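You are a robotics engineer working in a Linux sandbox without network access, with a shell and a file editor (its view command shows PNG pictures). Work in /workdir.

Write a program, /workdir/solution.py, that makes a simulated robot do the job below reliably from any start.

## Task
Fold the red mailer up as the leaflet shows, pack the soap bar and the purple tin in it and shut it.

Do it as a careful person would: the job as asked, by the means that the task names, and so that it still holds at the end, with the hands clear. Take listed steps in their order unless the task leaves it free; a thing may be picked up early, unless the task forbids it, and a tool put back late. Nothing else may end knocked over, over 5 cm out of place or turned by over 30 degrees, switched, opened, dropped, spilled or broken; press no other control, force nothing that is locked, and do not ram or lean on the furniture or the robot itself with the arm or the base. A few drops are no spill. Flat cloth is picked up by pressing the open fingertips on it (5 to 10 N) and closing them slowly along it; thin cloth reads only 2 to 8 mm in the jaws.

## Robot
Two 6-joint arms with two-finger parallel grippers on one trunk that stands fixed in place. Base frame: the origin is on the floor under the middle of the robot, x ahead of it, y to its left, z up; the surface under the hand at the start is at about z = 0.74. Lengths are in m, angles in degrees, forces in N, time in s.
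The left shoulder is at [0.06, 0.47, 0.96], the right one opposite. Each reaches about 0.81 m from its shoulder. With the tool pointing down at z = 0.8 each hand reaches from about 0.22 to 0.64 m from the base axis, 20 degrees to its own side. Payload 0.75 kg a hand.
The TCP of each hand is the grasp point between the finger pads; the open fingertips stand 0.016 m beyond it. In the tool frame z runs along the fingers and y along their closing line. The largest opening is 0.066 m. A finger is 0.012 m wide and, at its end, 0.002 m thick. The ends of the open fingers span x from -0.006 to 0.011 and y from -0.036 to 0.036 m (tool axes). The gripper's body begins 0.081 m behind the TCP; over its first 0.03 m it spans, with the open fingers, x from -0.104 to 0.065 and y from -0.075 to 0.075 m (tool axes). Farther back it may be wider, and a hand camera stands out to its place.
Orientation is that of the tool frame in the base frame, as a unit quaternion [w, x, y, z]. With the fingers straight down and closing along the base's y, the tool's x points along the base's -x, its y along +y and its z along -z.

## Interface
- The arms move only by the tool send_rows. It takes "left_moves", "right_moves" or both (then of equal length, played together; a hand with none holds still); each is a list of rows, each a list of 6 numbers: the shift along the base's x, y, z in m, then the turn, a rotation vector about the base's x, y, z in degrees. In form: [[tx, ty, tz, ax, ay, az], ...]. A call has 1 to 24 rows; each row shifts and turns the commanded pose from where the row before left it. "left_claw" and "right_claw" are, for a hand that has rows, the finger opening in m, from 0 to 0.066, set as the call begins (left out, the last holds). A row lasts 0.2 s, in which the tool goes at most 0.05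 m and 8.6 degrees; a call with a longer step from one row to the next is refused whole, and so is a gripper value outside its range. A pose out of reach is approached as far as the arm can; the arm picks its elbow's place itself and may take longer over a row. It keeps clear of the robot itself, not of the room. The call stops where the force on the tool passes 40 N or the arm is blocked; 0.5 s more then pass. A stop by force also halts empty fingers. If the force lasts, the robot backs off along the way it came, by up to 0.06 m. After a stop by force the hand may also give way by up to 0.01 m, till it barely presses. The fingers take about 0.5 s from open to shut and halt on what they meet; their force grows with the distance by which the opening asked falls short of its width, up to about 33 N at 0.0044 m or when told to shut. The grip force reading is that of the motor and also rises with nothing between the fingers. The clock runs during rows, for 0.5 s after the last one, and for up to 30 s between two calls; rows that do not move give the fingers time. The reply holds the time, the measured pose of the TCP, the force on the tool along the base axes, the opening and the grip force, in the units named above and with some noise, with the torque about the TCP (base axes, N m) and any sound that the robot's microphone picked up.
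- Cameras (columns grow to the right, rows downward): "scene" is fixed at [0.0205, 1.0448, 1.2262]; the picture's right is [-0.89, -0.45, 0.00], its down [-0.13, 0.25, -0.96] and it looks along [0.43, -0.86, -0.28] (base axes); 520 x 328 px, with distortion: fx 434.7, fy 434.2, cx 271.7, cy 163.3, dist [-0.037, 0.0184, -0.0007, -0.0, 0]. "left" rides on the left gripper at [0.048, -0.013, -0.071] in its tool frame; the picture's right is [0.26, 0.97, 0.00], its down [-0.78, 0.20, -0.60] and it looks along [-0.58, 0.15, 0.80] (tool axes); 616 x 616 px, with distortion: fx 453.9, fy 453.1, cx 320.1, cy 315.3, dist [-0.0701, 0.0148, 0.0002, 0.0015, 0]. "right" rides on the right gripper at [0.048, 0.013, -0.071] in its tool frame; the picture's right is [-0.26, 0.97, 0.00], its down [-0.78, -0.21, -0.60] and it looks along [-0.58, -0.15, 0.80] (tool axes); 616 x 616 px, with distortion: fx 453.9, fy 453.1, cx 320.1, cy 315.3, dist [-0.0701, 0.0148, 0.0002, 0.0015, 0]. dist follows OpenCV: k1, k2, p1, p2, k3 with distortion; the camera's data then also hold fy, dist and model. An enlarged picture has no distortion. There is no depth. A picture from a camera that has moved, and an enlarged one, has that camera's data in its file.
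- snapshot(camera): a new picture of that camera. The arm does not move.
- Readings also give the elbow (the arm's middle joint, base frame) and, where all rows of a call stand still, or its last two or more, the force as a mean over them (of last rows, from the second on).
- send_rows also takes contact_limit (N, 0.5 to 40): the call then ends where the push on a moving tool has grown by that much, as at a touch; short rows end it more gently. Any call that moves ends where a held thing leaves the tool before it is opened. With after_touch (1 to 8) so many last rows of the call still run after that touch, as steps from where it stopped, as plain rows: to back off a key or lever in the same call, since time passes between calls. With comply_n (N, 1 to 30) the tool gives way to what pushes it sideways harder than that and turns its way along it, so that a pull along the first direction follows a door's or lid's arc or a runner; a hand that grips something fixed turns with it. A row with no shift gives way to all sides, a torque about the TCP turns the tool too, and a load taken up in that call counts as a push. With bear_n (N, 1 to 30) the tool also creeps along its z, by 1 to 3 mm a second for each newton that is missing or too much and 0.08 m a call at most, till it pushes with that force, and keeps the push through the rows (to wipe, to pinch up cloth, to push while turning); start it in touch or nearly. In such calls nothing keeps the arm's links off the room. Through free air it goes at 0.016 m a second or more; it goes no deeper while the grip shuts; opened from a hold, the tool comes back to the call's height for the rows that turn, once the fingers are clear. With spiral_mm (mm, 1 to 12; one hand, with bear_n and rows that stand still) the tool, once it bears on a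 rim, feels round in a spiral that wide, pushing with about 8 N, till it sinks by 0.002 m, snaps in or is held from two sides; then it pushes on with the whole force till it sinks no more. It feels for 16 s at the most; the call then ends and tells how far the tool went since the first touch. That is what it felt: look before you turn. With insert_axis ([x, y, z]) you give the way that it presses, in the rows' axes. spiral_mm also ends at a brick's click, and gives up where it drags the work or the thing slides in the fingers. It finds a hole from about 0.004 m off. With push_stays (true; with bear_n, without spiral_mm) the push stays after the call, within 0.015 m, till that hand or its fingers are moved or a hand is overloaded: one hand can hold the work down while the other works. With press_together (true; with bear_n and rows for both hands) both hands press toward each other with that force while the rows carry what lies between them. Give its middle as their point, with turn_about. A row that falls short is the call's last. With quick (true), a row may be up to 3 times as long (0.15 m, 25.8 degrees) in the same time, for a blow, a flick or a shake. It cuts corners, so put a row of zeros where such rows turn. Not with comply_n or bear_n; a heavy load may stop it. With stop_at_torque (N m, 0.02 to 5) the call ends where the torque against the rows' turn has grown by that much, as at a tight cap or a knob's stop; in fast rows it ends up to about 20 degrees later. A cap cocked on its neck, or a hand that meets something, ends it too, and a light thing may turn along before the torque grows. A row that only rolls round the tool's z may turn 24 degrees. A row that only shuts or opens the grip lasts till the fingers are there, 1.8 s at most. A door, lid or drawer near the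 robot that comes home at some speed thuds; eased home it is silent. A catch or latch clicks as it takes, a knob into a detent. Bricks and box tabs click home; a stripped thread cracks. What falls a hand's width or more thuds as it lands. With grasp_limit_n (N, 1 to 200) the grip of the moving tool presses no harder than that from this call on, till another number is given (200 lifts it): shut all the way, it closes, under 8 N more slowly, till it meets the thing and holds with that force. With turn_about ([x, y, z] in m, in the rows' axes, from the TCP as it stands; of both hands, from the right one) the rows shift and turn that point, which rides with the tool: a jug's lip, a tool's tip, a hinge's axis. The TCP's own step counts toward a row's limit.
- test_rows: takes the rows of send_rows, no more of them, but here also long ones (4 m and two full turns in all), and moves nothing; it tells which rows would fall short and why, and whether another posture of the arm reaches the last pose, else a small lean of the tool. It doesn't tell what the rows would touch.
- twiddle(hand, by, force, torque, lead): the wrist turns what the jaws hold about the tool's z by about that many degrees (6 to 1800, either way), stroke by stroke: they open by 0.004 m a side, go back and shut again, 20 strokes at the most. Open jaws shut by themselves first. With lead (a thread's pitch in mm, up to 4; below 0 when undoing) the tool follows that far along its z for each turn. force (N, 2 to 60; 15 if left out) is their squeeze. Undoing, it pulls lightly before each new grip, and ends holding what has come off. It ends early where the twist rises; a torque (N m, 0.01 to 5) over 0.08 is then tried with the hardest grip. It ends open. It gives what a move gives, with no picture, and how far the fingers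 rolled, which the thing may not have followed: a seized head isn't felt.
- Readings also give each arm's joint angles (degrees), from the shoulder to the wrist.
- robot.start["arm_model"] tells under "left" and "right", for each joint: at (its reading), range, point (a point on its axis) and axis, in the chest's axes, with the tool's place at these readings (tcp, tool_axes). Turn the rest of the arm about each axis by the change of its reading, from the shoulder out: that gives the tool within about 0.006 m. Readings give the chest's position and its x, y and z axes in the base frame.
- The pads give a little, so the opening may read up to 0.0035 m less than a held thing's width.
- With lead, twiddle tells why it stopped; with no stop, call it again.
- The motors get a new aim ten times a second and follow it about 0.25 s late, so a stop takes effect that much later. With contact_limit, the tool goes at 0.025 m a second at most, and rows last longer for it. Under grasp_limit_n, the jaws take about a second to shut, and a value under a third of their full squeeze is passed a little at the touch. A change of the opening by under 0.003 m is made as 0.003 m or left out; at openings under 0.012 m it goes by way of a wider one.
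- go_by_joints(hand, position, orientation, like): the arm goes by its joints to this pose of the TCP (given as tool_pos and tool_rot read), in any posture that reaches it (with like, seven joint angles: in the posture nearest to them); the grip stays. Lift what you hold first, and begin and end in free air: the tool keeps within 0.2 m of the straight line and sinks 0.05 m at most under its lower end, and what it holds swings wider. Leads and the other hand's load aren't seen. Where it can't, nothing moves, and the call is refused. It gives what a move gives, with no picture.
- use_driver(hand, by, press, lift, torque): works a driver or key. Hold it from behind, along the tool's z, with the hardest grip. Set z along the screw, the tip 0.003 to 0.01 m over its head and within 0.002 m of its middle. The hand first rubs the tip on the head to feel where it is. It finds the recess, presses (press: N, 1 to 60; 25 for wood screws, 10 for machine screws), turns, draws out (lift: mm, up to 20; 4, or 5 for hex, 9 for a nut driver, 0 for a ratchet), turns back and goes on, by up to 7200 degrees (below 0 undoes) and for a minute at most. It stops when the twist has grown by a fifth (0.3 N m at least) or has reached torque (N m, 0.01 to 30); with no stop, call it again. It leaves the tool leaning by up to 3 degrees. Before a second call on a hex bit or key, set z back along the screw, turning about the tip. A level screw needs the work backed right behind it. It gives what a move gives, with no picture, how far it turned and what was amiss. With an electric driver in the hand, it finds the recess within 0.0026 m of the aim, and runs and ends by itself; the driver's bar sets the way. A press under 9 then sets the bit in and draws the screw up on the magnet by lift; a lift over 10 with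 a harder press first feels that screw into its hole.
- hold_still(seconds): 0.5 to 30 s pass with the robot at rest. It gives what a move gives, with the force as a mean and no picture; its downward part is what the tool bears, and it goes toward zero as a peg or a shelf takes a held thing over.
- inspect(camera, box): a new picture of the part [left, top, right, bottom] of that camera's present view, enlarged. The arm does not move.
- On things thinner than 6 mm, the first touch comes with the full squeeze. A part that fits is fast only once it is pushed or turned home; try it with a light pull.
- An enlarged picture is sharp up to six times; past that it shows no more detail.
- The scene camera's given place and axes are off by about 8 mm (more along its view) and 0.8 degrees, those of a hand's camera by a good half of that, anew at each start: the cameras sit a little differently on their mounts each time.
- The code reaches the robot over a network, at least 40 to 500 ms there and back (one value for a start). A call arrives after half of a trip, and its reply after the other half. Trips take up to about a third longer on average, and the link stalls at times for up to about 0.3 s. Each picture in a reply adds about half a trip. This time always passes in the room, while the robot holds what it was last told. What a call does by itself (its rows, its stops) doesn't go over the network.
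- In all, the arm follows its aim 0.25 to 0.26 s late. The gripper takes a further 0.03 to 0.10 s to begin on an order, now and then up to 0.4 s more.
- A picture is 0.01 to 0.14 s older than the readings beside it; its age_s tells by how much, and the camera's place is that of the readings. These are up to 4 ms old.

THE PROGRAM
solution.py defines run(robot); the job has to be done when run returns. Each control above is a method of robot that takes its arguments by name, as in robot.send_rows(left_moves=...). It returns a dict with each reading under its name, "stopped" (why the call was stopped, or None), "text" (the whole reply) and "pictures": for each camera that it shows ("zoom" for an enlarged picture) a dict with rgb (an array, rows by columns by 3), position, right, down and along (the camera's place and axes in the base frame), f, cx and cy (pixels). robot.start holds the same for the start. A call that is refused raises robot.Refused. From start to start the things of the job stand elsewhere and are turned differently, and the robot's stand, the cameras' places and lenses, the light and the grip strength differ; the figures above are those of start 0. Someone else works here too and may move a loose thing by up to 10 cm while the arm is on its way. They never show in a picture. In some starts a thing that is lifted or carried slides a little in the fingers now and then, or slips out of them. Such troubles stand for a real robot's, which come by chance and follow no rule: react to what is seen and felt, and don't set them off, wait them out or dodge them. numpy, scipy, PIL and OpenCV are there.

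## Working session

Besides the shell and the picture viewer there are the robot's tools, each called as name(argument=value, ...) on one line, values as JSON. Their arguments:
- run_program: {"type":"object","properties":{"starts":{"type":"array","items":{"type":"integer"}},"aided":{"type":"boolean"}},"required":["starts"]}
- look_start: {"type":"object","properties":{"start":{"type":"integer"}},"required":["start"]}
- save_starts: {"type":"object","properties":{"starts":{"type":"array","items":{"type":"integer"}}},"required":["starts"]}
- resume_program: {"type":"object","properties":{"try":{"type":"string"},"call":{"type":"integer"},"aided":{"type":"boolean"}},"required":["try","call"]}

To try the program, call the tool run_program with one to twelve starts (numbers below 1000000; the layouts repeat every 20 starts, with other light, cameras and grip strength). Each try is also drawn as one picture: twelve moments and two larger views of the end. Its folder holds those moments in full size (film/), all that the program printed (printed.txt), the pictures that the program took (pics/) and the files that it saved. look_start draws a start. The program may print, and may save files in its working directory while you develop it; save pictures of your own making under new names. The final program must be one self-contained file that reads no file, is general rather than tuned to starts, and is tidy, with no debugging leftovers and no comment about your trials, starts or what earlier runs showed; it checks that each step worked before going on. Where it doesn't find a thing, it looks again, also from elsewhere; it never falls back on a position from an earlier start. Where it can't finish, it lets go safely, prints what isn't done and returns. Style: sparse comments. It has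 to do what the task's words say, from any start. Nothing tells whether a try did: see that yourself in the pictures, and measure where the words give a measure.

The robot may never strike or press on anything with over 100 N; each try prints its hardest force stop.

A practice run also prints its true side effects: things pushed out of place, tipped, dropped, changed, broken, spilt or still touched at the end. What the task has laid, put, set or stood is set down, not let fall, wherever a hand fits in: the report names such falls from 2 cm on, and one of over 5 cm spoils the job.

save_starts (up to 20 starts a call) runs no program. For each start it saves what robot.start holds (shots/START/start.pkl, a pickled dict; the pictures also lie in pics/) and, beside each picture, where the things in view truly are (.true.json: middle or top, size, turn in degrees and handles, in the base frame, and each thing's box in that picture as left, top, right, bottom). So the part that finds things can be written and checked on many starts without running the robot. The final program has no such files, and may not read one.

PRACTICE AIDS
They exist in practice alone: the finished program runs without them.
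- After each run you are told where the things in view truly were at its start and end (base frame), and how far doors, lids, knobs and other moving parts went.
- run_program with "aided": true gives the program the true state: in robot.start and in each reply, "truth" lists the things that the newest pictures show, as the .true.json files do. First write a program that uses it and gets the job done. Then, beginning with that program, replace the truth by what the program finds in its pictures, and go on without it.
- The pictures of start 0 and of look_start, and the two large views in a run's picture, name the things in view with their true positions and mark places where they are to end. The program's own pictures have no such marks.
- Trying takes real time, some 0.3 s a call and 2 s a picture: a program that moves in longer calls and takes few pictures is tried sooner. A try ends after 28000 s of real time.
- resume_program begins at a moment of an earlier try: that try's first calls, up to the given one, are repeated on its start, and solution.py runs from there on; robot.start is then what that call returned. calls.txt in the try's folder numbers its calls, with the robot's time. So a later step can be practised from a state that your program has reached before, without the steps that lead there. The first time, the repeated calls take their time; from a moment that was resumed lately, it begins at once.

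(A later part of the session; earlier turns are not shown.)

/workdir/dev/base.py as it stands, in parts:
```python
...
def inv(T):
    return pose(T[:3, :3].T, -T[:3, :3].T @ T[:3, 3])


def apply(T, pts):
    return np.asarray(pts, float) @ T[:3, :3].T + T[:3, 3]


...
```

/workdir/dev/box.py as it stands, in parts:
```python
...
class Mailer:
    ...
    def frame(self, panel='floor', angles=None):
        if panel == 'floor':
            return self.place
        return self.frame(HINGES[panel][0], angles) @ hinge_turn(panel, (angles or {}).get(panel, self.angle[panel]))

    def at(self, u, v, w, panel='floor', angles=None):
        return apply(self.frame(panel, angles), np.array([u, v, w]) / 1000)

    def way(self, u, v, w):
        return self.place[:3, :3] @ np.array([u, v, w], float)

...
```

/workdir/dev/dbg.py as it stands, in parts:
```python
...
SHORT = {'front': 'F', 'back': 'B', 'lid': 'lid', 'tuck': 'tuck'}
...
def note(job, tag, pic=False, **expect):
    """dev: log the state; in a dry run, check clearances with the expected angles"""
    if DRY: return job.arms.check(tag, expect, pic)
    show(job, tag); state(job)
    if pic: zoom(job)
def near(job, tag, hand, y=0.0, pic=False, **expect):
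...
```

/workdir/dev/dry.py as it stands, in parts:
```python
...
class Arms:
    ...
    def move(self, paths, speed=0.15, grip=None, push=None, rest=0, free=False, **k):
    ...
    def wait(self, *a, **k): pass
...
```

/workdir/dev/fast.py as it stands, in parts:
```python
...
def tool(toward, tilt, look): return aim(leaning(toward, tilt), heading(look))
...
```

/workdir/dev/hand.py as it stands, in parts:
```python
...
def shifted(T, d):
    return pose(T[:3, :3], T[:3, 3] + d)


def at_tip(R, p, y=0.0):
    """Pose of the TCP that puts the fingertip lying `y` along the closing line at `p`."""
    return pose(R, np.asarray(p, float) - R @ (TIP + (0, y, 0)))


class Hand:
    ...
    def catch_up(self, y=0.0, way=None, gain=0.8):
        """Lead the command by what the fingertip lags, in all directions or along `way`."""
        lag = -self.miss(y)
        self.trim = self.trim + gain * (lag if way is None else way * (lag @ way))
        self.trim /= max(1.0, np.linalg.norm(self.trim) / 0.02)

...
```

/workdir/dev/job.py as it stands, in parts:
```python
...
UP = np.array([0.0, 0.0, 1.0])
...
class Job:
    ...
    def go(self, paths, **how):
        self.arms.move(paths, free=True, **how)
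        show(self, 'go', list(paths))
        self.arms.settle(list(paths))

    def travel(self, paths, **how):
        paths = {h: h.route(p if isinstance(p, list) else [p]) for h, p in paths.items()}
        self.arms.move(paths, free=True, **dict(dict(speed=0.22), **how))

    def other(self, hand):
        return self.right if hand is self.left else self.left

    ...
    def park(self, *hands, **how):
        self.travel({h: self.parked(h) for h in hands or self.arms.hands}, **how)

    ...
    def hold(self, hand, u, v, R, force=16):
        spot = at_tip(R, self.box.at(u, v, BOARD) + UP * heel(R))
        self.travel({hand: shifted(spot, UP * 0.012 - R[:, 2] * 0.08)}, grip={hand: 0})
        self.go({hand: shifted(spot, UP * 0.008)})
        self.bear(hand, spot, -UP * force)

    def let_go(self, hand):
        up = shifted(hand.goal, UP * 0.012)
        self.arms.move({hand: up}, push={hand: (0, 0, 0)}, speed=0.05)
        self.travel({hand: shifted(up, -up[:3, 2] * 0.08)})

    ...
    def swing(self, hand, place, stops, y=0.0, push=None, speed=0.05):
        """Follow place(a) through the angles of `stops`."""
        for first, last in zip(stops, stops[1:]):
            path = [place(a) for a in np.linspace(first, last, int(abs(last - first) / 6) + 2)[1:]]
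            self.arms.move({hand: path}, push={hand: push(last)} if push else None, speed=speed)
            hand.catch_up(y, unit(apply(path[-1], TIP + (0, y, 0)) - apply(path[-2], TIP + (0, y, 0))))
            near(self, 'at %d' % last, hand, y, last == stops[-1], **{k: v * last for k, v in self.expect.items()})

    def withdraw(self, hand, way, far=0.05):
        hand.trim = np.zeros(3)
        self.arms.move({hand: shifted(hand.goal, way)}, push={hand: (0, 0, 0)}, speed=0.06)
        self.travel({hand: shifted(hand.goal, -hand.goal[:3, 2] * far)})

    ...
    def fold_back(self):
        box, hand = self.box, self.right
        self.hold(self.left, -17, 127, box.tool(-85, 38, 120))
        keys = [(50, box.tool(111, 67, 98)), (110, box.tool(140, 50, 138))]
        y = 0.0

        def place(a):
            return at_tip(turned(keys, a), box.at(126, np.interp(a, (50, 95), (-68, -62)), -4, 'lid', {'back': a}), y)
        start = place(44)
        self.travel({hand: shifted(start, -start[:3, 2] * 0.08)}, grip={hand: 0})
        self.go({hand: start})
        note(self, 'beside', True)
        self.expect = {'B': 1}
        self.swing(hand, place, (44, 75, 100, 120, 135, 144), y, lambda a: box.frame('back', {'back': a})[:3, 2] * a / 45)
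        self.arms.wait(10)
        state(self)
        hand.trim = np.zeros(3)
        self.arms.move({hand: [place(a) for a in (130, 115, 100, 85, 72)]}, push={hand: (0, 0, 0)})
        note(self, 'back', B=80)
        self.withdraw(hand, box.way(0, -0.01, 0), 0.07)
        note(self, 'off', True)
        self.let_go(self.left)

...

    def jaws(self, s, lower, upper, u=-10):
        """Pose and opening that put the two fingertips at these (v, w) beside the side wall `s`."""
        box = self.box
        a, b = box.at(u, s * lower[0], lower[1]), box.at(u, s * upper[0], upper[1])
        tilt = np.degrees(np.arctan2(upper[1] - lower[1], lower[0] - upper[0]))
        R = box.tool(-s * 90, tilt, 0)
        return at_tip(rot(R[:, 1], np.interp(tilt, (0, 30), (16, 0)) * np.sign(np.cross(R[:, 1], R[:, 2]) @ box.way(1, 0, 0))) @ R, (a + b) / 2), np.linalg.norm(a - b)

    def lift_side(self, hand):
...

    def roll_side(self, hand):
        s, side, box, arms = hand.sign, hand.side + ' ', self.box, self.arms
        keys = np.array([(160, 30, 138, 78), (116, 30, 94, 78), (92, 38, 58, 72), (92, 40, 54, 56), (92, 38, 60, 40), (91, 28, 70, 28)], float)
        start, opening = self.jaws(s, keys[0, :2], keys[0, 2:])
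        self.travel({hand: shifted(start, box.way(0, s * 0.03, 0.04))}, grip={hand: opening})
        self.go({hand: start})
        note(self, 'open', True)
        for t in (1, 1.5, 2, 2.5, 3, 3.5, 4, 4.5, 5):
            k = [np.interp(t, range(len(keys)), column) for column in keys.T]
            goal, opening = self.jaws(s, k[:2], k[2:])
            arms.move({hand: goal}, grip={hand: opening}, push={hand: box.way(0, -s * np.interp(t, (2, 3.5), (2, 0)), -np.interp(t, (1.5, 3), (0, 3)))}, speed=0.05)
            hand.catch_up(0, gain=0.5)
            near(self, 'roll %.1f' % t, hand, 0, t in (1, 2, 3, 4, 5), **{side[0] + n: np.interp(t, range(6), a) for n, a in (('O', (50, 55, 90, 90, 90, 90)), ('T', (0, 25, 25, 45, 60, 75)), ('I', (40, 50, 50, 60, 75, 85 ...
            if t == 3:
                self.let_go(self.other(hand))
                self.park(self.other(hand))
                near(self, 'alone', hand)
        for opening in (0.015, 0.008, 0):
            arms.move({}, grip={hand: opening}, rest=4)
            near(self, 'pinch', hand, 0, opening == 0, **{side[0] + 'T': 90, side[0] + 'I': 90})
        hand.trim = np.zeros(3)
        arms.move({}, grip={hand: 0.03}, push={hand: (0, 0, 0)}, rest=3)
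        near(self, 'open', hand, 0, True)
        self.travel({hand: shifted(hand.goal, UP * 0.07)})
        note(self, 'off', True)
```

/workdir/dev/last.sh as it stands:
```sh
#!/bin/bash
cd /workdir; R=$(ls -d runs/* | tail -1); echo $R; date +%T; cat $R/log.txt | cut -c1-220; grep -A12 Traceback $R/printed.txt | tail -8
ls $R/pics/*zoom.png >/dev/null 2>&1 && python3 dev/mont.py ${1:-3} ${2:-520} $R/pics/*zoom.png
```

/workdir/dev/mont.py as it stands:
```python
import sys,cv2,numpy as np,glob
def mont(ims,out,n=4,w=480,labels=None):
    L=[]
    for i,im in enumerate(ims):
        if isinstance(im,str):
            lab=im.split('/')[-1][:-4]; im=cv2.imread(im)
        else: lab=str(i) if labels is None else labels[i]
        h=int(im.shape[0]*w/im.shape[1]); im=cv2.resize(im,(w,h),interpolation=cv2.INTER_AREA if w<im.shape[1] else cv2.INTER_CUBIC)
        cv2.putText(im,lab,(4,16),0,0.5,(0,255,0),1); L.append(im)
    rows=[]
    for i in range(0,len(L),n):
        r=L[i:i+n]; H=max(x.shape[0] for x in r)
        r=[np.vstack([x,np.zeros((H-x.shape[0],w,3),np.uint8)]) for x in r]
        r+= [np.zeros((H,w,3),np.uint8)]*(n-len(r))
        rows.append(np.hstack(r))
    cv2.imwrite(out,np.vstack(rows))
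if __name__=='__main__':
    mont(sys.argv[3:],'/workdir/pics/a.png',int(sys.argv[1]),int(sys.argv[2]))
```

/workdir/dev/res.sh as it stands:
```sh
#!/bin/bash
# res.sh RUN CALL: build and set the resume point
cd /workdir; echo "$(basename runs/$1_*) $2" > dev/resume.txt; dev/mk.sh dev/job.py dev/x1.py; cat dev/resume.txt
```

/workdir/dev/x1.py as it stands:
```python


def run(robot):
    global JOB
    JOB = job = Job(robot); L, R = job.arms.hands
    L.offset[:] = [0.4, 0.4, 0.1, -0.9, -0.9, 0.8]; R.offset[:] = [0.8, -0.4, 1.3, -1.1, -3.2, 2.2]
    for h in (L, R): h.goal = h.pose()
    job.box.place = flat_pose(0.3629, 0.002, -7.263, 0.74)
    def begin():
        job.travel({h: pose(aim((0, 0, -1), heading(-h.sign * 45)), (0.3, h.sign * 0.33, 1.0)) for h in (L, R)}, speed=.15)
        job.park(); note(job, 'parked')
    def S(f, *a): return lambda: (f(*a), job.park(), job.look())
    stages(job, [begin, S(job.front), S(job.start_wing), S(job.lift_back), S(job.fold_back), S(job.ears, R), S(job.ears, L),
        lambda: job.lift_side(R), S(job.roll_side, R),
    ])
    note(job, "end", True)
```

View /workdir/pics/a.png

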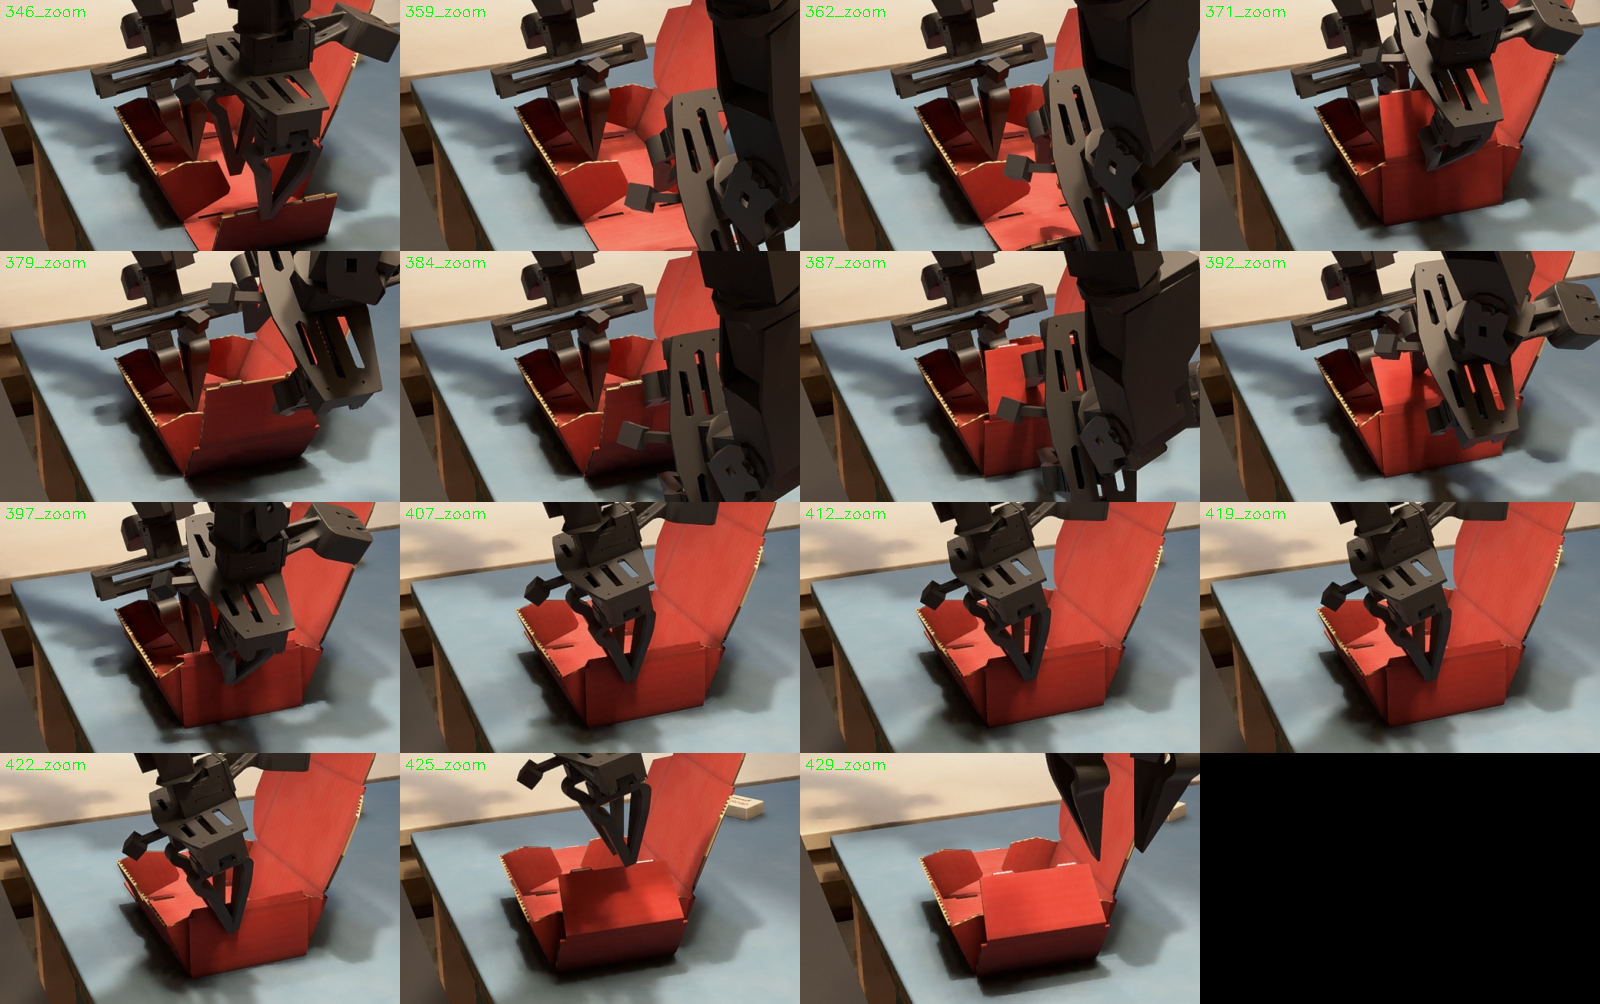

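```bash
cd /workdir
python3 - <<'E'
import re
s=open('dev/job.py').read()
a=s.index("    def jaws(")
new='''    def stand_walls(self):
        box, hand = self.box, self.right
        self.hold(self.left, 0, 118, box.tool(-90, 30, 0))
        for wall, panel, spot, R in (('front', 'front', (-100, -50, -4), box.tool(65, 40, 65)), ('back', 'lid', (126, -60, -4), box.tool(125, 60, 118))):
            def place(a):
                return at_tip(R, box.at(*spot, panel, {wall: a}))
            start = place(56)
            self.travel({hand: shifted(start, -start[:3, 2] * 0.08)}, grip={hand: 0})
            self.go({hand: start})
            note(self, 'beside')
            self.expect = {SHORT[wall]: 1}
            self.swing(hand, place, (56, 85, 95), 0, lambda a: box.frame(wall, {wall: a})[:3, 2] * a / 30)
            self.arms.wait(2)
            hand.trim = np.zeros(3)
            self.arms.move({hand: [place(80), place(66)]}, push={hand: (0, 0, 0)})
            note(self, 'back', **{SHORT[wall]: 80})
            self.withdraw(hand, box.way(0, -0.01, 0), 0.08)
        self.let_go(self.left)

'''
s=s[:a]+new+s[a:]
a=s.index("    def roll_side(")
s=s[:a]+'''    def roll_side(self, hand):
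        s, side, box, arms = hand.sign, hand.side + ' ', self.box, self.arms
        # Angles of the three creases, how far out the upper finger bears, and where the lower one is.
        keys = np.array([(40, 0, 25, 10, 150, 22), (93, 3, 28, 10, 98, 34), (94, 45, 32, 10, 93, 35), (92, 88, 35, 10, 91, 34),
                         (90, 90, 48, 24, 91, 32), (90, 90, 75, 34, 91, 23)], float)

        def place(t):
            outer, top, inner, far, v, w = (np.interp(t, range(len(keys)), column) for column in keys.T)
            angles = {side + 'outer': outer, side + 'top': top, side + 'inner': inner}
            upper = apply(inv(box.place), box.at(0, s * (150 + far), 0, side + 'inner', angles)) * 1000
            return self.jaws(s, (v, w), (s * upper[1], upper[2])), box.frame(side + 'inner', angles)[:3, 2], angles
        (start, opening), _, _ = place(0)
        self.travel({hand: shifted(start, box.way(0, s * 0.03, 0.03))}, grip={hand: opening})
        self.go({hand: start})
        note(self, 'open', True)
        for t in (0.5, 1, 1.5, 2, 2.5, 3, 3.5, 4, 4.5, 5):
            (goal, opening), way, angles = place(t)
            arms.move({hand: goal}, grip={hand: opening}, push={hand: way * np.interp(t, (0, 1, 1.5, 3, 4), (1, 3, 6, 6, 3)) * (np.abs(UP) if t > 2.7 else 1)}, speed=0.05)
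            hand.catch_up(0, gain=0.5)
            near(self, 'roll %.1f' % t, hand, 0, t in (1, 2, 3, 4, 5), **{SHORT[k]: a for k, a in angles.items()})
            if t == 3:
                self.let_go(self.other(hand))
                self.park(self.other(hand))
                near(self, 'alone', hand)
        for opening in (0.015, 0.008, 0):
            arms.move({}, grip={hand: opening}, rest=4)
            near(self, 'pinch', hand, 0, opening == 0, **{side[0] + 'T': 90, side[0] + 'I': 90})
        arms.move({}, push={hand: -UP * 15}, rest=3)
        near(self, 'down', hand, 0, True)
        hand.trim = np.zeros(3)
        arms.move({}, grip={hand: 0.05}, push={hand: (0, 0, 0)}, rest=3)
        near(self, 'open', hand, 0, True)
        self.travel({hand: shifted(hand.goal, UP * 0.07)})
        note(self, 'off', True)
'''
open('dev/job.py','w').write(s)
s=open('dev/x1.py').read()
s=s.replace("        lambda: job.lift_side(R)","        S(job.stand_walls), lambda: job.lift_side(R)")
open('dev/x1.py','w').write(s)
E
python3 dev/dry.py dev/job.py dev/x1.py 7 | cut -c1-200
```

```text
beside           l box 13 f+1-lT@0.7; r box 14 f-1-F@1.0; r plat -9 rail-p@1.0; r q5 2 -@0.9; r dq -63 -@0.9; r MISS -168 -@0.9; r lim 0 q4-@0.9 | q [66, 27, 122, 175, 8, -175]
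at 85            l box 13 f+1-lT@0.5; r box -2 f-1-F@1.0; r plat 3 rail-p@0.5; r MISS -126 -@0.5; r q5 6 -@1.0; r lim 0 q4-@0.5 | q [63, 26, 120, 175, 6, -175]
at 95            l box 13 f+1-lT@1.0; r box -1 f-1-F@1.0; r plat 22 rail-p@1.0; r MISS -74 -@1.0; r q5 5 -@1.0; r lim 0 q4-@1.0 | q [62, 26, 119, 175, 5, -175]
back             l box 13 f+1-lT@0.5; r box 3 f-1-F@0.5; r plat -1 rail-p@1.0; r MISS -136 -@1.0; r q5 6 -@0.5; r lim 0 q4-@0.5 | q [65, 27, 121, 175, 7, -175]
beside           l box 13 f+1-lT@0.0; r box -9 f+1-rW@0.6; r plat -2 rail-p@0.0; r MISS -128 -@0.0; r q5 3 -@0.1; r lim 0 q4-@0.0; r dq -73 -@0.2 | q [26, 57, 66, 64, 75, -106]
at 85            l box 13 f+1-lT@0.3; r box 1 f+1-lid@1.0 | q [28, 51, 77, 66, 72, -110]
at 95            l box 1 rail-lW@1.0; r box 2 f+1-lid@1.0 | q [29, 49, 80, 67, 71, -111]
back             l box 13 rail-lW@0.3; r box 7 f+1-lid@0.3 | q [27, 55, 70, 64, 74, -107]
over             l box 13 rail-lW@0.7; r box 6 f-1-rt2@1.0 | q [45, 28, 113, 8, 34, 46]
down             l box 13 rail-lW@0.5; r box 5 f+1-rT@0.5 | q [45, 29, 113, 8, 33, 46]
in               l box 13 rail-lW@1.0; r box -1 f-1-rI@1.0 | q [46, 30, 111, 8, 34, 47]
at 7             l box 13 rail-lW@1.0; r box -2 f-1-rI@1.0 | q [46, 29, 111, 7, 35, 47]
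at 20            l box 13 rail-lW@1.0; r box -2 f-1-rI@1.0 | q [46, 28, 110, 7, 37, 48]
at 40            l box 13 rail-lW@0.5; r box -2 f-1-rI@0.5 | q [47, 26, 108, 6, 40, 49]
at 62            l box 13 rail-lW@0.5; r box -2 f-1-rI@0.5 | q [48, 27, 105, 6, 43, 51]
off              l box 13 rail-lW@1.0; r box 24 f+1-rFe@1.0 | q [48, 25, 106, 6, 44, 51]
beside           l box 13 rail-lW@0.1; r box 10 f-1-rt2@0.9 | q [27, 28, 135, 109, 42, -69]
wedge            l box 13 rail-lW@0.3; r box 9 f-1-rI@1.0 | q [34, 30, 129, 112, 39, -64]
at 18            l box 13 rail-lW@0.3; r box -3 f-1-rI@1.0 | q [38, 31, 125, 112, 36, -60]
at 50            l box 13 rail-lW@0.5; r box 1 f-1-rT@0.5; r dq -17 -@1.0 | q [42, 26, 119, 88, 26, -31]
at 80            l box 13 rail-lW@0.5; r box 3 f-1-rO@0.5; r dq -20 -@0.5; hands 24 cam-f+1@1.0 | q [46, 27, 110, 52, 24, 9]
at 94            l box 13 rail-lW@1.0; r box 2 f-1-rFe@1.0; hands 12 cam-f+1@1.0 | q [48, 28, 106, 40, 26, 22]
back             l box 13 rail-lW@0.3; r box 4 f-1-rO@0.3; r dq -21 -@0.7; hands 27 cam-f+1@0.3 | q [41, 27, 120, 94, 27, -37]
off              l box 13 rail-lW@0.1; r box 14 f-1-rO@0.1 | q [32, 10, 130, 75, 33, -25]
open             l box 13 rail-lW@0.1; r box 10 f+1-rI@1.0; r table -9 rail-@1.0 | q [26, 43, 131, 122, 69, -84]
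roll 0.5         l box 13 rail-lW@0.5; r box -1 f+1-rI@1.0; r table -5 rail-@0.5 | q [30, 43, 128, 125, 70, -83]
roll 1.0         l box 13 rail-lW@0.3; r box -1 f+1-rI@0.7; r table 6 rail-@0.3 | q [36, 36, 125, 125, 53, -73]
roll 1.5         l box 13 rail-lW@0.5; r box -1 f+1-rI@0.5; r table 28 rail-@0.5 | q [38, 33, 123, 120, 44, -66]
roll 2.0         l box 13 rail-lW@0.5; r box -1 f+1-rI@0.5 | q [41, 31, 121, 112, 34, -55]
roll 2.5         l box 13 rail-lW@1.0; r box -0 f+1-rI@1.0 | q [42, 30, 119, 102, 29, -44]
roll 3.0         l box 13 rail-lW@1.0; r box -0 f+1-rI@1.0 | q [43, 29, 117, 91, 25, -33]
alone            l box 15 rail-lW@0.0; r box -0 f+1-rI@0.0 | q [32, 0, 116, 10, 59, -63]
roll 3.5         r box -0 f+1-rI@0.7; r dq -17 -@0.7 | q [47, 29, 109, 45, 23, 15]
roll 4.0         r box -1 f+1-rI@0.7; r dq -17 -@0.3 | q [54, 31, 103, 3, 29, 59]
roll 4.5         r box -2 f+1-rI@0.5 | q [56, 33, 99, -9, 35, 71]
roll 5.0         r box -2 f+1-rI@0.5 | q [59, 36, 95, -18, 42, 79]
pinch            r box -1 f-1-rO@1.0 | q
pinch            r box -5 f-1-rO@1.0 | q
pinch            r box -9 f-1-rO@1.0 | q
down             r box -9 f-1-rO@1.0 | q
open             r box 6 block-rW@1.0 | q
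off              r box 9 block-tuck@0.2 | q [59, 28, 93, -15, 51, 75]
end              r box 29 block-tuck@0.1 | q [32, 0, 116, 10, 59, -63] [32, 0, 116, 10, 59, -63]
```

```bash
cd /workdir; python3 - <<'E'
s=open('dev/job.py').read()
s=s.replace("(40, 0, 25, 10, 150, 22)","(40, 0, 25, 10, 165, 22)").replace("(93, 3, 28, 10, 98, 34)","(93, 3, 28, 10, 100, 36)")
s=s.replace("""        self.hold(self.left, 0, 118, box.tool(-90, 30, 0))
        for wall, panel, spot, R in (('front', 'front', (-100, -50, -4), box.tool(65, 40, 65)),""","""        self.hold(self.left, -17, 127, box.tool(-85, 38, 120))
        for wall, panel, spot, R in (('front', 'front', (-101, -30, -3), box.tool(50, 22, 70)),""")
open('dev/job.py','w').write(s)
E
python3 dev/dry.py dev/job.py dev/x1.py 7 beside "at 8" "at 9" back open "roll 0" "roll 1"| cut -c1-200
```

```text
beside           l box 4 f-1-lT@0.7; l table 24 block-@0.7; r box 14 f-1-F@1.0; r plat 5 rail-p@1.0 | q [69, 32, 101, -20, 29, 20]
at 85            l box 4 f-1-lT@0.5; l table 24 block-@0.5; r box -3 f-1-F@1.0; r plat 17 rail-p@0.5 | q [66, 32, 99, -17, 30, 15]
at 95            l box 4 f-1-lT@1.0; l table 24 block-@1.0; r box -2 f-1-F@1.0 | q [65, 32, 98, -16, 30, 13]
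back             l box 4 f-1-lT@0.5; l table 24 block-@0.5; r box 2 f-1-F@0.5; r plat 13 rail-p@1.0 | q [68, 32, 100, -19, 29, 18]
beside           l box 4 f-1-lT@0.0; l table 24 block-@0.0; r box -14 f-1-rW@0.6; r plat 12 rail-p@0.0 | q [26, 57, 66, 64, 75, -106]
at 85            l box 4 f-1-lT@0.3; l table 24 block-@0.3; r box 1 f+1-lid@1.0 | q [28, 51, 77, 66, 72, -110]
at 95            l box 4 f-1-lT@1.0; l table 24 block-@1.0; r box 2 f+1-lid@1.0 | q [29, 49, 80, 67, 71, -111]
back             l box 4 f-1-lT@0.3; l table 24 block-@0.3; r box 7 f+1-lid@0.3 | q [27, 55, 70, 64, 74, -107]
beside           l box 13 rail-lW@0.1; r box 10 f-1-rt2@0.9 | q [27, 28, 135, 109, 42, -69]
at 80            l box 13 rail-lW@0.5; r box 3 f-1-rO@0.5; r dq -20 -@0.5; hands 24 cam-f+1@1.0 | q [46, 27, 110, 52, 24, 9]
at 94            l box 13 rail-lW@1.0; r box 2 f-1-rFe@1.0; hands 12 cam-f+1@1.0 | q [48, 28, 106, 40, 26, 22]
back             l box 13 rail-lW@0.3; r box 4 f-1-rO@0.3; r dq -21 -@0.7; hands 27 cam-f+1@0.3 | q [41, 27, 120, 94, 27, -37]
open             l box 13 rail-lW@0.1; r box 9 f+1-rI@1.0 | q [32, 28, 131, 110, 39, -64]
roll 0.5         l box 13 rail-lW@0.3; r box -1 f+1-rI@1.0; r table 20 rail-@1.0 | q [32, 35, 130, 122, 55, -75]
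roll 1.0         l box 13 rail-lW@0.3; r box -2 f+1-rI@0.3; r table 23 rail-@0.3 | q [37, 34, 125, 122, 48, -70]
roll 1.5         l box 13 rail-lW@1.0; r box -0 f+1-rI@1.0 | q [39, 32, 123, 118, 41, -63]
open             r box 6 block-rW@1.0 | q
```

```bash
cd /workdir; python3 - <<'E'
s=open('dev/job.py').read()
s=s.replace("box.tool(50, 22, 70)","box.tool(62, 18, 72)")
s=s.replace("""            self.withdraw(hand, box.way(0, -0.01, 0), 0.08)
        self.let_go(self.left)
""","""            self.withdraw(hand, box.way(0, -0.01, 0), 0.08)
            self.park(hand)
        self.let_go(self.left)
""")
open('dev/job.py','w').write(s)
E
python3 dev/dry.py dev/job.py dev/x1.py 7 beside "at 85" "at 95" over | cut -c1-200; dev/res.sh 029 275
```

```text
beside           l box 4 f-1-lT@0.7; l table 24 block-@0.7; r box 12 f-1-F@1.0; r plat 15 rail-p@1.0 | q [66, 33, 98, -7, 32, 6]
at 85            l box 4 f-1-lT@0.5; l table 24 block-@0.5; r box -4 f-1-F@1.0; r plat 26 rail-p@0.5 | q [63, 32, 96, -5, 34, 2]
at 95            l box 4 f-1-lT@1.0; l table 24 block-@1.0; r box -2 f-1-F@1.0 | q [62, 33, 95, -4, 34, 0]
beside           l box 4 f-1-lT@0.0; l table 24 block-@0.0; r box 4 f-1-F@0.0; r plat 21 rail-p@0.0 | q [26, 57, 66, 64, 75, -106]
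at 85            l box 4 f-1-lT@0.3; l table 24 block-@0.3; r box 1 f+1-lid@1.0 | q [28, 51, 77, 66, 72, -110]
at 95            l box 4 f-1-lT@1.0; l table 24 block-@1.0; r box 2 f+1-lid@1.0 | q [29, 49, 80, 67, 71, -111]
over             l box 4 f-1-lT@0.0; l table 24 block-@0.0; r box 6 f-1-rt2@1.0 | q [45, 28, 113, 8, 34, 46]
beside           l box 13 rail-lW@0.1; r box 10 f-1-rt2@0.9 | q [27, 28, 135, 109, 42, -69]
029_start1 275
```

resume_program(try="runs/029_start1", call=275, aided=true)

```text
start 1: the program ran to its end; ended at 507 s after 157 calls; force stops 0; side effects: gift box left dust is still touched; gift box right side is still touched; gift box right inner is still touched; picture: runs/032_start1/film.png
truly, at the start (base frame, m): red mailer middle [0.363, 0.002, 0.741], turned -97.0 degrees; soap bar middle [0.655, 0.265, 0.749], turned -63.0 degrees; red mailer inside top [0.367, 0.001, 0.743], turned -97.0 degrees; purple tin middle [0.62, -0.215, 0.749], turned 115.0 degrees; red mailer right outer wall middle [0.348, -0.113, 0.741], turned to -0.0 degrees (shut 90.0, open 0.0); red mailer right wall top middle [0.345, -0.144, 0.741], turned to 0.0 degrees (shut 90.0, open 0.0); red mailer right front ear middle [0.27, -0.096, 0.741], turned to -0.0 degrees (shut 90.0, open 0.0); red mailer right inner wall middle [0.341, -0.174, 0.741], turned to 0.0 degrees (shut 90.0, open 0.0); red mailer right back ear middle [0.429, -0.116, 0.741], turned to 0.0 degrees (shut 90.0, open 0.0); red mailer front wall middle [0.282, 0.012, 0.741], turned to 0.0 degrees (shut 90.0, open 0.0); red mailer back wall middle [0.444, -0.008, 0.741], turned to -0.0 degrees (shut 90.0, open 0.0); red mailer right lid wing middle [0.512,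 -0.115, 0.741], turned to 0.0 degrees (shut 90.0, open 0.0); red mailer lid middle [0.523, -0.018, 0.741], turned to -0.0 degrees (shut 90.0, open 0.0); red mailer left outer wall middle [0.378, 0.117, 0.741], turned to -0.0 degrees (shut 90.0, open 0.0); red mailer left front ear middle [0.297, 0.12, 0.741], turned to -0.0 degrees (shut 90.0, open 0.0); red mailer left back ear middle [0.456, 0.1, 0.741], turned to 0.0 degrees (shut 90.0, open 0.0)
truly, at the end (base frame, m): red mailer middle [0.305, -0.223, 0.839], turned -15.0 degrees; soap bar middle [0.655, 0.265, 0.749], turned -63.0 degrees; purple tin middle [0.62, -0.215, 0.749], turned 115.0 degrees; red mailer right front ear middle [0.331, -0.273, 0.919], turned to 85.5 degrees (shut 90.0, open 0.0); red mailer right outer wall middle [0.361, -0.242, 0.936], turned to 30.9 degrees (shut 90.0, open 0.0); red mailer right inner wall middle [0.335, -0.245, 0.962], turned to 82.6 degrees (shut 90.0, open 0.0); red mailer right wall top middle [0.362, -0.247, 0.966], turned to 27.4 degrees (shut 90.0, open 0.0); red mailer right back ear middle [0.333, -0.18, 0.939], turned to 81.1 degrees (shut 90.0, open 0.0); red mailer front wall middle [0.281, -0.283, 0.846], turned to 80.4 degrees (shut 90.0, open 0.0); red mailer back wall middle [0.294, -0.149, 0.861], turned to 37.6 degrees (shut 90.0, open 0.0); red mailer right lid wing middle [0.309, -0.109, 0.979], turned to 29.3 degrees (shut 90.0, open 0.0); red mailer left front ear middle [0.229, -0.247, 0.785], turned to 92.6 degrees (shut 90.0, open 0.0); red mailer lid middle [0.259, -0.089, 0.9], turned to -2.0 degrees (shut 90.0, open 0.0); red mailer left back ear middle [0.228, -0.153, 0.802], turned to 86.6 degrees (shut 90.0, open 0.0); red mailer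 left outer wall middle [0.235, -0.205, 0.748], turned to 1.0 degrees (shut 90.0, open 0.0); orange salt slab middle [0.33, -0.384, 0.753], turned -94.0 degrees
truly, parts that move: red mailer right outer wall turns from 90 (shut) to 0 (open) degrees: -0 at the start, -0 to 93.4 on the way, 30.9 at the end; red mailer right wall top turns from 90 (shut) to 0 (open) degrees: 0 at the start, 0 to 68.3 on the way, 27.4 at the end; red mailer right front ear turns from 90 (shut) to 0 (open) degrees: -0 at the start, -0 to 110.3 on the way, 85.5 at the end; red mailer right inner wall turns from 90 (shut) to 0 (open) degrees: 0 at the start, 0 to 119.3 on the way, 82.6 at the end; red mailer right back ear turns from 90 (shut) to 0 (open) degrees: 0 at the start, 0 to 106.8 on the way, 81.1 at the end; red mailer front wall turns from 90 (shut) to 0 (open) degrees: 0 at the start, 0 to 92.2 on the way, 80.4 at the end; red mailer back wall turns from 90 (shut) to 0 (open) degrees: -0 at the start, -0 to 92.6 on the way, 37.6 at the end; red mailer right lid wing turns from 90 (shut) to 0 (open) degrees: 0 at the start, 0 to 29.4 on the way, 29.3 at the end
```

```bash
cd /workdir; dev/last.sh 4 400 | sed 's/ ?.*//; s/ l[FB]e=[0-9]*//g; s/ rW=29//' | cut -c1-190 | grep -v ': go\|^[0-9]*: \(down\|in\|at 7\|at 20\|at 40\) r'
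```

```text
runs/032_start1
22:45:45
285: beside | l (-18 127 3) e(-1 0 0) F(-6 9 26) w0.0 | r (-84 -32 37) e(-0 -2 -1) F(-1 -2 1) w0.0  
286:       box (0.373 -0.006 0.742) -2.5 moved (2 -1) -0.5 tilt 0 F=67 B=65 rFe=91 rBe=85
288: at 85 r (-59.4 -30.9 48.0) goal (-63 -30 48) F (-3 -3 1) w0 box (2 -1) -0.4  F=86 B=65 rFe=91 rBe=85  
290: at 95 r (-54.1 -31.0 48.4) goal (-54 -30 49) F (-2 -3 0) w0 box (2 -1) -0.4  F=91 B=65 rFe=91 rBe=85  
293: back | l (-18 127 3) e(-1 0 -0) F(-6 8 25) w0.0 | r (-77 -31 44) e(-0 -1 2) F(2 4 -2) w0.0  
294:       box (0.374 -0.007 0.742) -2.4 moved (2 -2) -0.4 tilt 0 F=81 B=65 rFe=91 rBe=85
302: beside | l (-18 127 3) e(-1 0 -0) F(-6 8 25) w0.0 | r (100 -59 60) e(1 1 2) F(0 -1 -2) w0.0  
303:       box (0.374 -0.007 0.742) -2.2 moved (2 -2) -0.2 tilt 0 F=81 B=65 rFe=91 rBe=85
305: at 85 r (62.6 -58.2 74.2) goal (65 -60 73) F (4 1 -2) w0 box (2 -2) -0.3  B=89 rFe=91 rBe=85  
307: at 95 r (55.2 -59.2 74.0) goal (53 -60 74) F (7 2 0) w0 box (1 -2) -1.0  B=93 lid=2 rFe=91 rBe=85  
310: back | l (-18 126 3) e(-1 -1 0) F(-5 5 23) w0.0 | r (88 -62 66) e(0 -2 1) F(-6 -2 2) w0.0  
311:       box (0.372 -0.007 0.742) -2.9 moved (1 -2) -0.9 tilt 0 B=80 rFe=91 rBe=85
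319:       box (0.371 -0.006 0.741) -3.0 moved (-0 -1) -1.0 tilt 0 rFe=91 rBe=85
319: ==== checkpoint after stage 7
331: over | l (-10 28 2) e(-2 4 -0) F(-6 9 25) w0.0 | r (-11 -177 10) e(-1 -1 -0) F(0 -0 -2) w65.8  
332:       box (0.372 -0.006 0.741) -2.6 moved (1 -0) 0.4 tilt 0 F=81 B=80 rFe=91 rBe=85
345: at 62 r (-13.1 -175.2 40.7) goal (-10 -173 43) F (-2 -5 1) w66 box (1 -1) 0.5  F=81 B=80 rFe=91 rBe=85 rO=7 rT=12 rI=43  
348:       box (0.373 -0.007 0.741) -2.5 moved (1 -1) 0.5 tilt 0 F=81 B=80 rFe=91 rBe=85 rO=7 rT=12 rI=43
349: off | l (-9 28 2) e(-1 4 -0) F(-6 8 28) w0.0 | r (-10 -145 55) e(0 -1 0) F(3 3 -2) w65.8  
350:       box (0.373 -0.007 0.741) -2.5 moved (2 -1) 0.5 tilt 0 F=81 B=80 rFe=91 rBe=85 rO=13 rT=9 rI=36
357: beside | l (-9 28 2) e(-1 4 -0) F(-6 7 26) w0.0 | r (-11 -182 32) e(-1 0 1) F(2 1 -3) w65.8  
358:       box (0.373 -0.007 0.741) -2.6 moved (2 -1) 0.4 tilt 0 F=81 B=80 rFe=91 rBe=85 rI=20
361: wedge r (-9.4 -160.2 8.0) goal (-10 -160 8) F (-3 -3 1) w66 box (2 -1) 0.4  F=81 B=80 rFe=91 rBe=85 rO=6 rT=3 rI=24  
364: at 18 r (-8.0 -131.3 9.8) goal (-10 -130 10) F (-1 -4 -2) w66 box (2 -1) 0.5  F=81 rFe=91 rBe=85 rO=22 rT=2 rI=21  
366: at 50 r (-8.9 -118.4 32.5) goal (-10 -119 31) F (1 -2 -6) w66 box (2 -1) 0.5  F=81 rFe=91 rBe=85 rO=52 rI=21  
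368: at 80 r (-9.6 -99.9 44.1) goal (-10 -100 43) F (-2 -4 1) w66 box (2 -1) 0.5  F=81 rFe=91 rBe=87 rO=80 rI=20  
370: at 94 r (-9.6 -90.8 45.1) goal (-10 -90 44) F (-2 -6 2) w66 box (2 -1) 0.4  F=80 B=79 rFe=93 rBe=93 rO=91 rI=20  
373:       box (0.373 -0.007 0.741) -2.6 moved (2 -1) 0.4 tilt 0 F=80 B=79 rFe=103 rBe=101 rO=92 rI=20
374: back | l (-9 27 2) e(-1 3 -0) F(-5 8 25) w0.0 | r (-10 -97 52) e(-0 0 2) F(1 -0 1) w65.8  
375:       box (0.373 -0.007 0.741) -2.6 moved (2 -1) 0.4 tilt 0 F=80 B=79 rFe=91 rBe=85 rO=51 rI=20
377: off | l (-9 27 2) e(-1 3 -0) F(-4 8 27) w0.0 | r (-9 -167 119) e(1 2 2) F(3 1 -2) w65.8  
378:       box (0.373 -0.007 0.741) -2.6 moved (2 -1) 0.4 tilt 0 F=80 B=79 rFe=91 rBe=85 rO=51 rI=20
379: ==== checkpoint after stage 8
381: open | l (-9 27 2) e(-1 3 -0) F(-6 7 25) w0.0 | r (-9 -153 36) e(1 0 -0) F(-2 -2 2) w36.7  
382:       box (0.373 -0.007 0.741) -2.6 moved (2 -1) 0.4 tilt 0 F=80 B=79 rFe=91 rBe=85 rO=51 rI=20
385: roll 0.5 r (-10.7 -121.7 48.3) goal (-10 -123 49) F (-3 -1 1) w44 box (2 -1) 0.4  F=80 B=79 rFe=91 rBe=85 rO=71 rI=20  
387: roll 1.0 r (-8.0 -89.8 56.0) goal (-10 -90 54) F (-1 -3 -2) w41 box (2 -1) 0.4  F=80 B=78 rFe=98 rBe=97 rO=92 rT=6 rI=27  
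390: roll 1.5 r (-8.0 -85.7 54.0) goal (-10 -85 52) F (1 -4 -1) w41 box (2 -1) 0.4  F=80 rFe=108 rBe=106 rO=93 rT=12 rI=37  
392: roll 2.0 r (-8.1 -82.1 51.5) goal (-10 -81 49) F (1 -4 2) w37 box (2 -1) 0.4  F=80 rFe=110 rBe=107 rO=93 rT=25 rI=43  
395: roll 2.5 r (-8.0 -80.3 49.5) goal (-10 -81 46) F (1 -1 2) w34 box (2 -1) 0.4  F=80 rFe=108 rBe=104 rO=93 rT=38 rI=44  
397: roll 3.0 r (-8.3 -80.0 47.1) goal (-10 -81 43) F (1 -3 3) w28 box (2 -1) 0.4  F=80 B=78 rFe=107 rBe=104 rO=93 rT=56 rI=44  
402: alone r (-9.1 -77.7 48.8) goal (-9 -78 49) F (-1 -1 3) w27 box (2 1) 0.4  F=80 B=78 rFe=101 rBe=100 rO=92 rT=57 rI=37 ['stopped in row 24 (right hand): the held thing left the tool; the
404: roll 3.5 r (-9.0 -77.2 41.4) goal (-10 -79 40) F (-1 -1 8) w28 box (2 1) 0.4  F=80 B=79 rFe=100 rBe=99 rO=92 rT=68 rI=59  
406: roll 4.0 r (-11.3 -78.1 32.9) goal (-10 -78 36) F (-1 -1 3) w27 box (1 -0) 0.7  F=80 B=79 rFe=93 rBe=94 rO=90 rT=64 rI=80  
409: roll 4.5 r (-11.0 -80.1 27.9) goal (-10 -79 30) F (-2 -3 4) w25 box (1 -1) 1.0  F=80 B=79 rFe=89 rBe=89 rO=88 rT=64 rI=90  
411: roll 5.0 r (-10.4 -81.3 22.1) goal (-10 -81 24) F (-2 -2 3) w20 box (1 -1) 1.0  F=80 B=79 rFe=89 rBe=89 rO=89 rT=60 rI=103  
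414: pinch r (-9.0 -81.7 22.0) goal (-9 -82 22) F (0 0 4) w16 box (3 0) 0.6  F=80 B=80 rFe=89 rBe=89 rO=90 rT=60 rI=109 ['stopped in row 3 (right hand): the held thing left the tool; the com
416: pinch r (-9.8 -82.0 21.8) goal (-9 -82 22) F (-0 -1 0) w10 box (3 2) 0.4  F=81 B=81 rFe=90 rBe=90 rO=90 rT=59 rI=119  
418: pinch r (-9.8 -81.9 21.7) goal (-9 -82 22) F (-0 -0 -0) w8 box (2 3) 0.4 tilt 2 F=81 B=81 rFe=90 rBe=90 rO=90 rT=60 rI=119  
424: open r (-8.6 -81.0 19.5) goal (-9 -82 22) F (-0 -0 -3) w50 box (3 -11) 1.6 tilt 2 F=81 B=81 rFe=87 rBe=86 rO=76 rT=38 rI=80  
426: off | l (-42 219 158) e(-0 0 -0) F(-0 -1 -0) w0.0 | r (-9 -82 89) e(0 0 -3) F(1 -0 -3) w50.1  
427:       box (0.370 -0.022 0.794) -1.1 moved (-0 -15) 1.9 tilt 16 F=81 B=80 rFe=86 rBe=83 rO=65 rT=36 rI=80
430:       box (0.305 -0.223 0.839) 75.4 moved (-55 -220) 78.4 tilt 53 F=80 B=38 lid=-2 rFe=86 rBe=81 rO=31 rT=28 rI=83
430: ==== checkpoint after stage 9
430: end  
431:       box (0.305 -0.223 0.839) 75.4 moved (-0 0) 0.0 tilt 53 F=80 B=38 lid=-2 rFe=86 rBe=81 rO=31 rT=27 rI=83
```

View /workdir/pics/a.png

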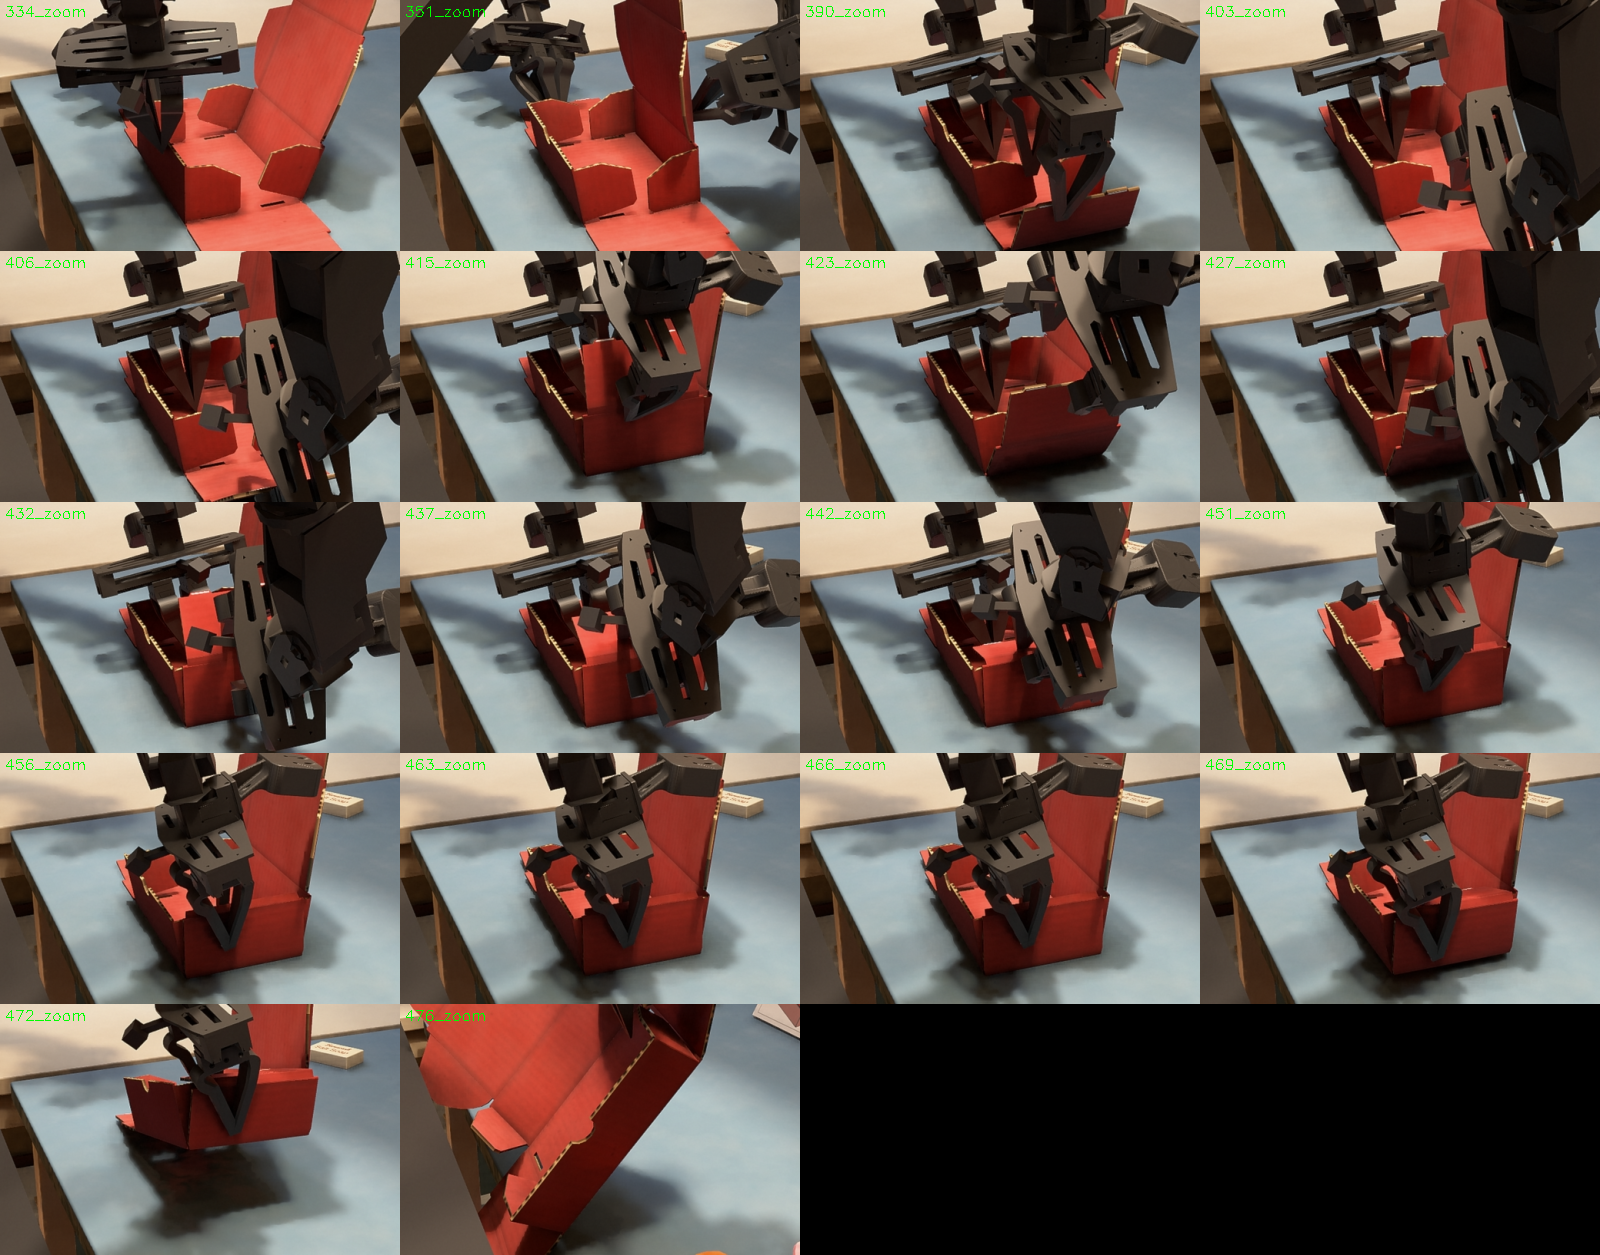

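```bash
cd /workdir; sed -n '/^40[12]:/p;/^41[0-9]:/p;/^42[0-4]:/p' runs/032_start1/log.txt | cut -c1-420; tail -45 runs/032_start1/calls.txt | cut -c1-200 | head -40
```

```text
402: alone r (-9.1 -77.7 48.8) goal (-9 -78 49) F (-1 -1 3) w27 box (2 1) 0.4  F=80 B=78 lFe=93 lBe=87 rFe=101 rBe=100 rO=92 rT=57 rI=37 rW=29 ['stopped in row 24 (right hand): the held thing left the tool; the commanded pose is now the measured one'] stopped in row 24 (right hand): the held thing left the tool; the commanded pose is now the measured one
411: roll 5.0 r (-10.4 -81.3 22.1) goal (-10 -81 24) F (-2 -2 3) w20 box (1 -1) 1.0  F=80 B=79 lFe=93 lBe=87 rFe=89 rBe=89 rO=89 rT=60 rI=103 rW=29  
414: pinch r (-9.0 -81.7 22.0) goal (-9 -82 22) F (0 0 4) w16 box (3 0) 0.6  F=80 B=80 lFe=93 lBe=87 rFe=89 rBe=89 rO=90 rT=60 rI=109 rW=29 ['stopped in row 3 (right hand): the held thing left the tool; the commanded pose is now the measured one'] stopped in row 3 (right hand): the held thing left the tool; the commanded pose is now the measured one
416: pinch r (-9.8 -82.0 21.8) goal (-9 -82 22) F (-0 -1 0) w10 box (3 2) 0.4  F=81 B=81 lFe=93 lBe=87 rFe=90 rBe=90 rO=90 rT=59 rI=119 rW=29  
418: pinch r (-9.8 -81.9 21.7) goal (-9 -82 22) F (-0 -0 -0) w8 box (2 3) 0.4 tilt 2 F=81 B=81 lFe=93 lBe=87 rFe=90 rBe=90 rO=90 rT=60 rI=119 rW=29  
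421: down r (-9.3 -82.2 21.7) goal (-9 -82 22) F (-1 -1 23) w8 box (2 3) 0.4 tilt 2 F=81 B=81 lFe=93 lBe=87 rFe=90 rBe=90 rO=90 rT=61 rI=119 rW=29  
424: open r (-8.6 -81.0 19.5) goal (-9 -82 22) F (-0 -0 -3) w50 box (3 -11) 1.6 tilt 2 F=81 B=81 lFe=93 lBe=87 rFe=87 rBe=86 rO=76 rT=38 rI=80 rW=29  
388 470.0 s inspect
389 471.0 s send_rows
390 471.1 s snapshot
391 472.0 s send_rows
392 472.1 s snapshot
393 472.2 s inspect
394 473.1 s send_rows
395 473.2 s snapshot
396 474.5 s send_rows
397 474.6 s snapshot
398 474.8 s inspect
399 476.6 s send_rows
400 477.6 s send_rows
401 483.7 s send_rows
402 483.8 s snapshot
403 485.1 s send_rows
404 485.2 s snapshot
405 486.4 s send_rows
406 486.5 s snapshot
407 486.7 s inspect
408 487.7 s send_rows
409 487.8 s snapshot
410 489.4 s send_rows
411 489.5 s snapshot
412 489.7 s inspect
413 491.4 s send_rows
414 491.5 s snapshot
415 493.9 s send_rows
416 494.1 s snapshot
417 495.9 s send_rows
418 496.0 s snapshot
419 496.2 s inspect
420 498.4 s send_rows
421 498.5 s snapshot
422 498.7 s inspect
423 500.9 s send_rows
424 501.0 s snapshot
425 501.2 s inspect
426 502.4 s send_rows
427 502.5 s snapshot
```

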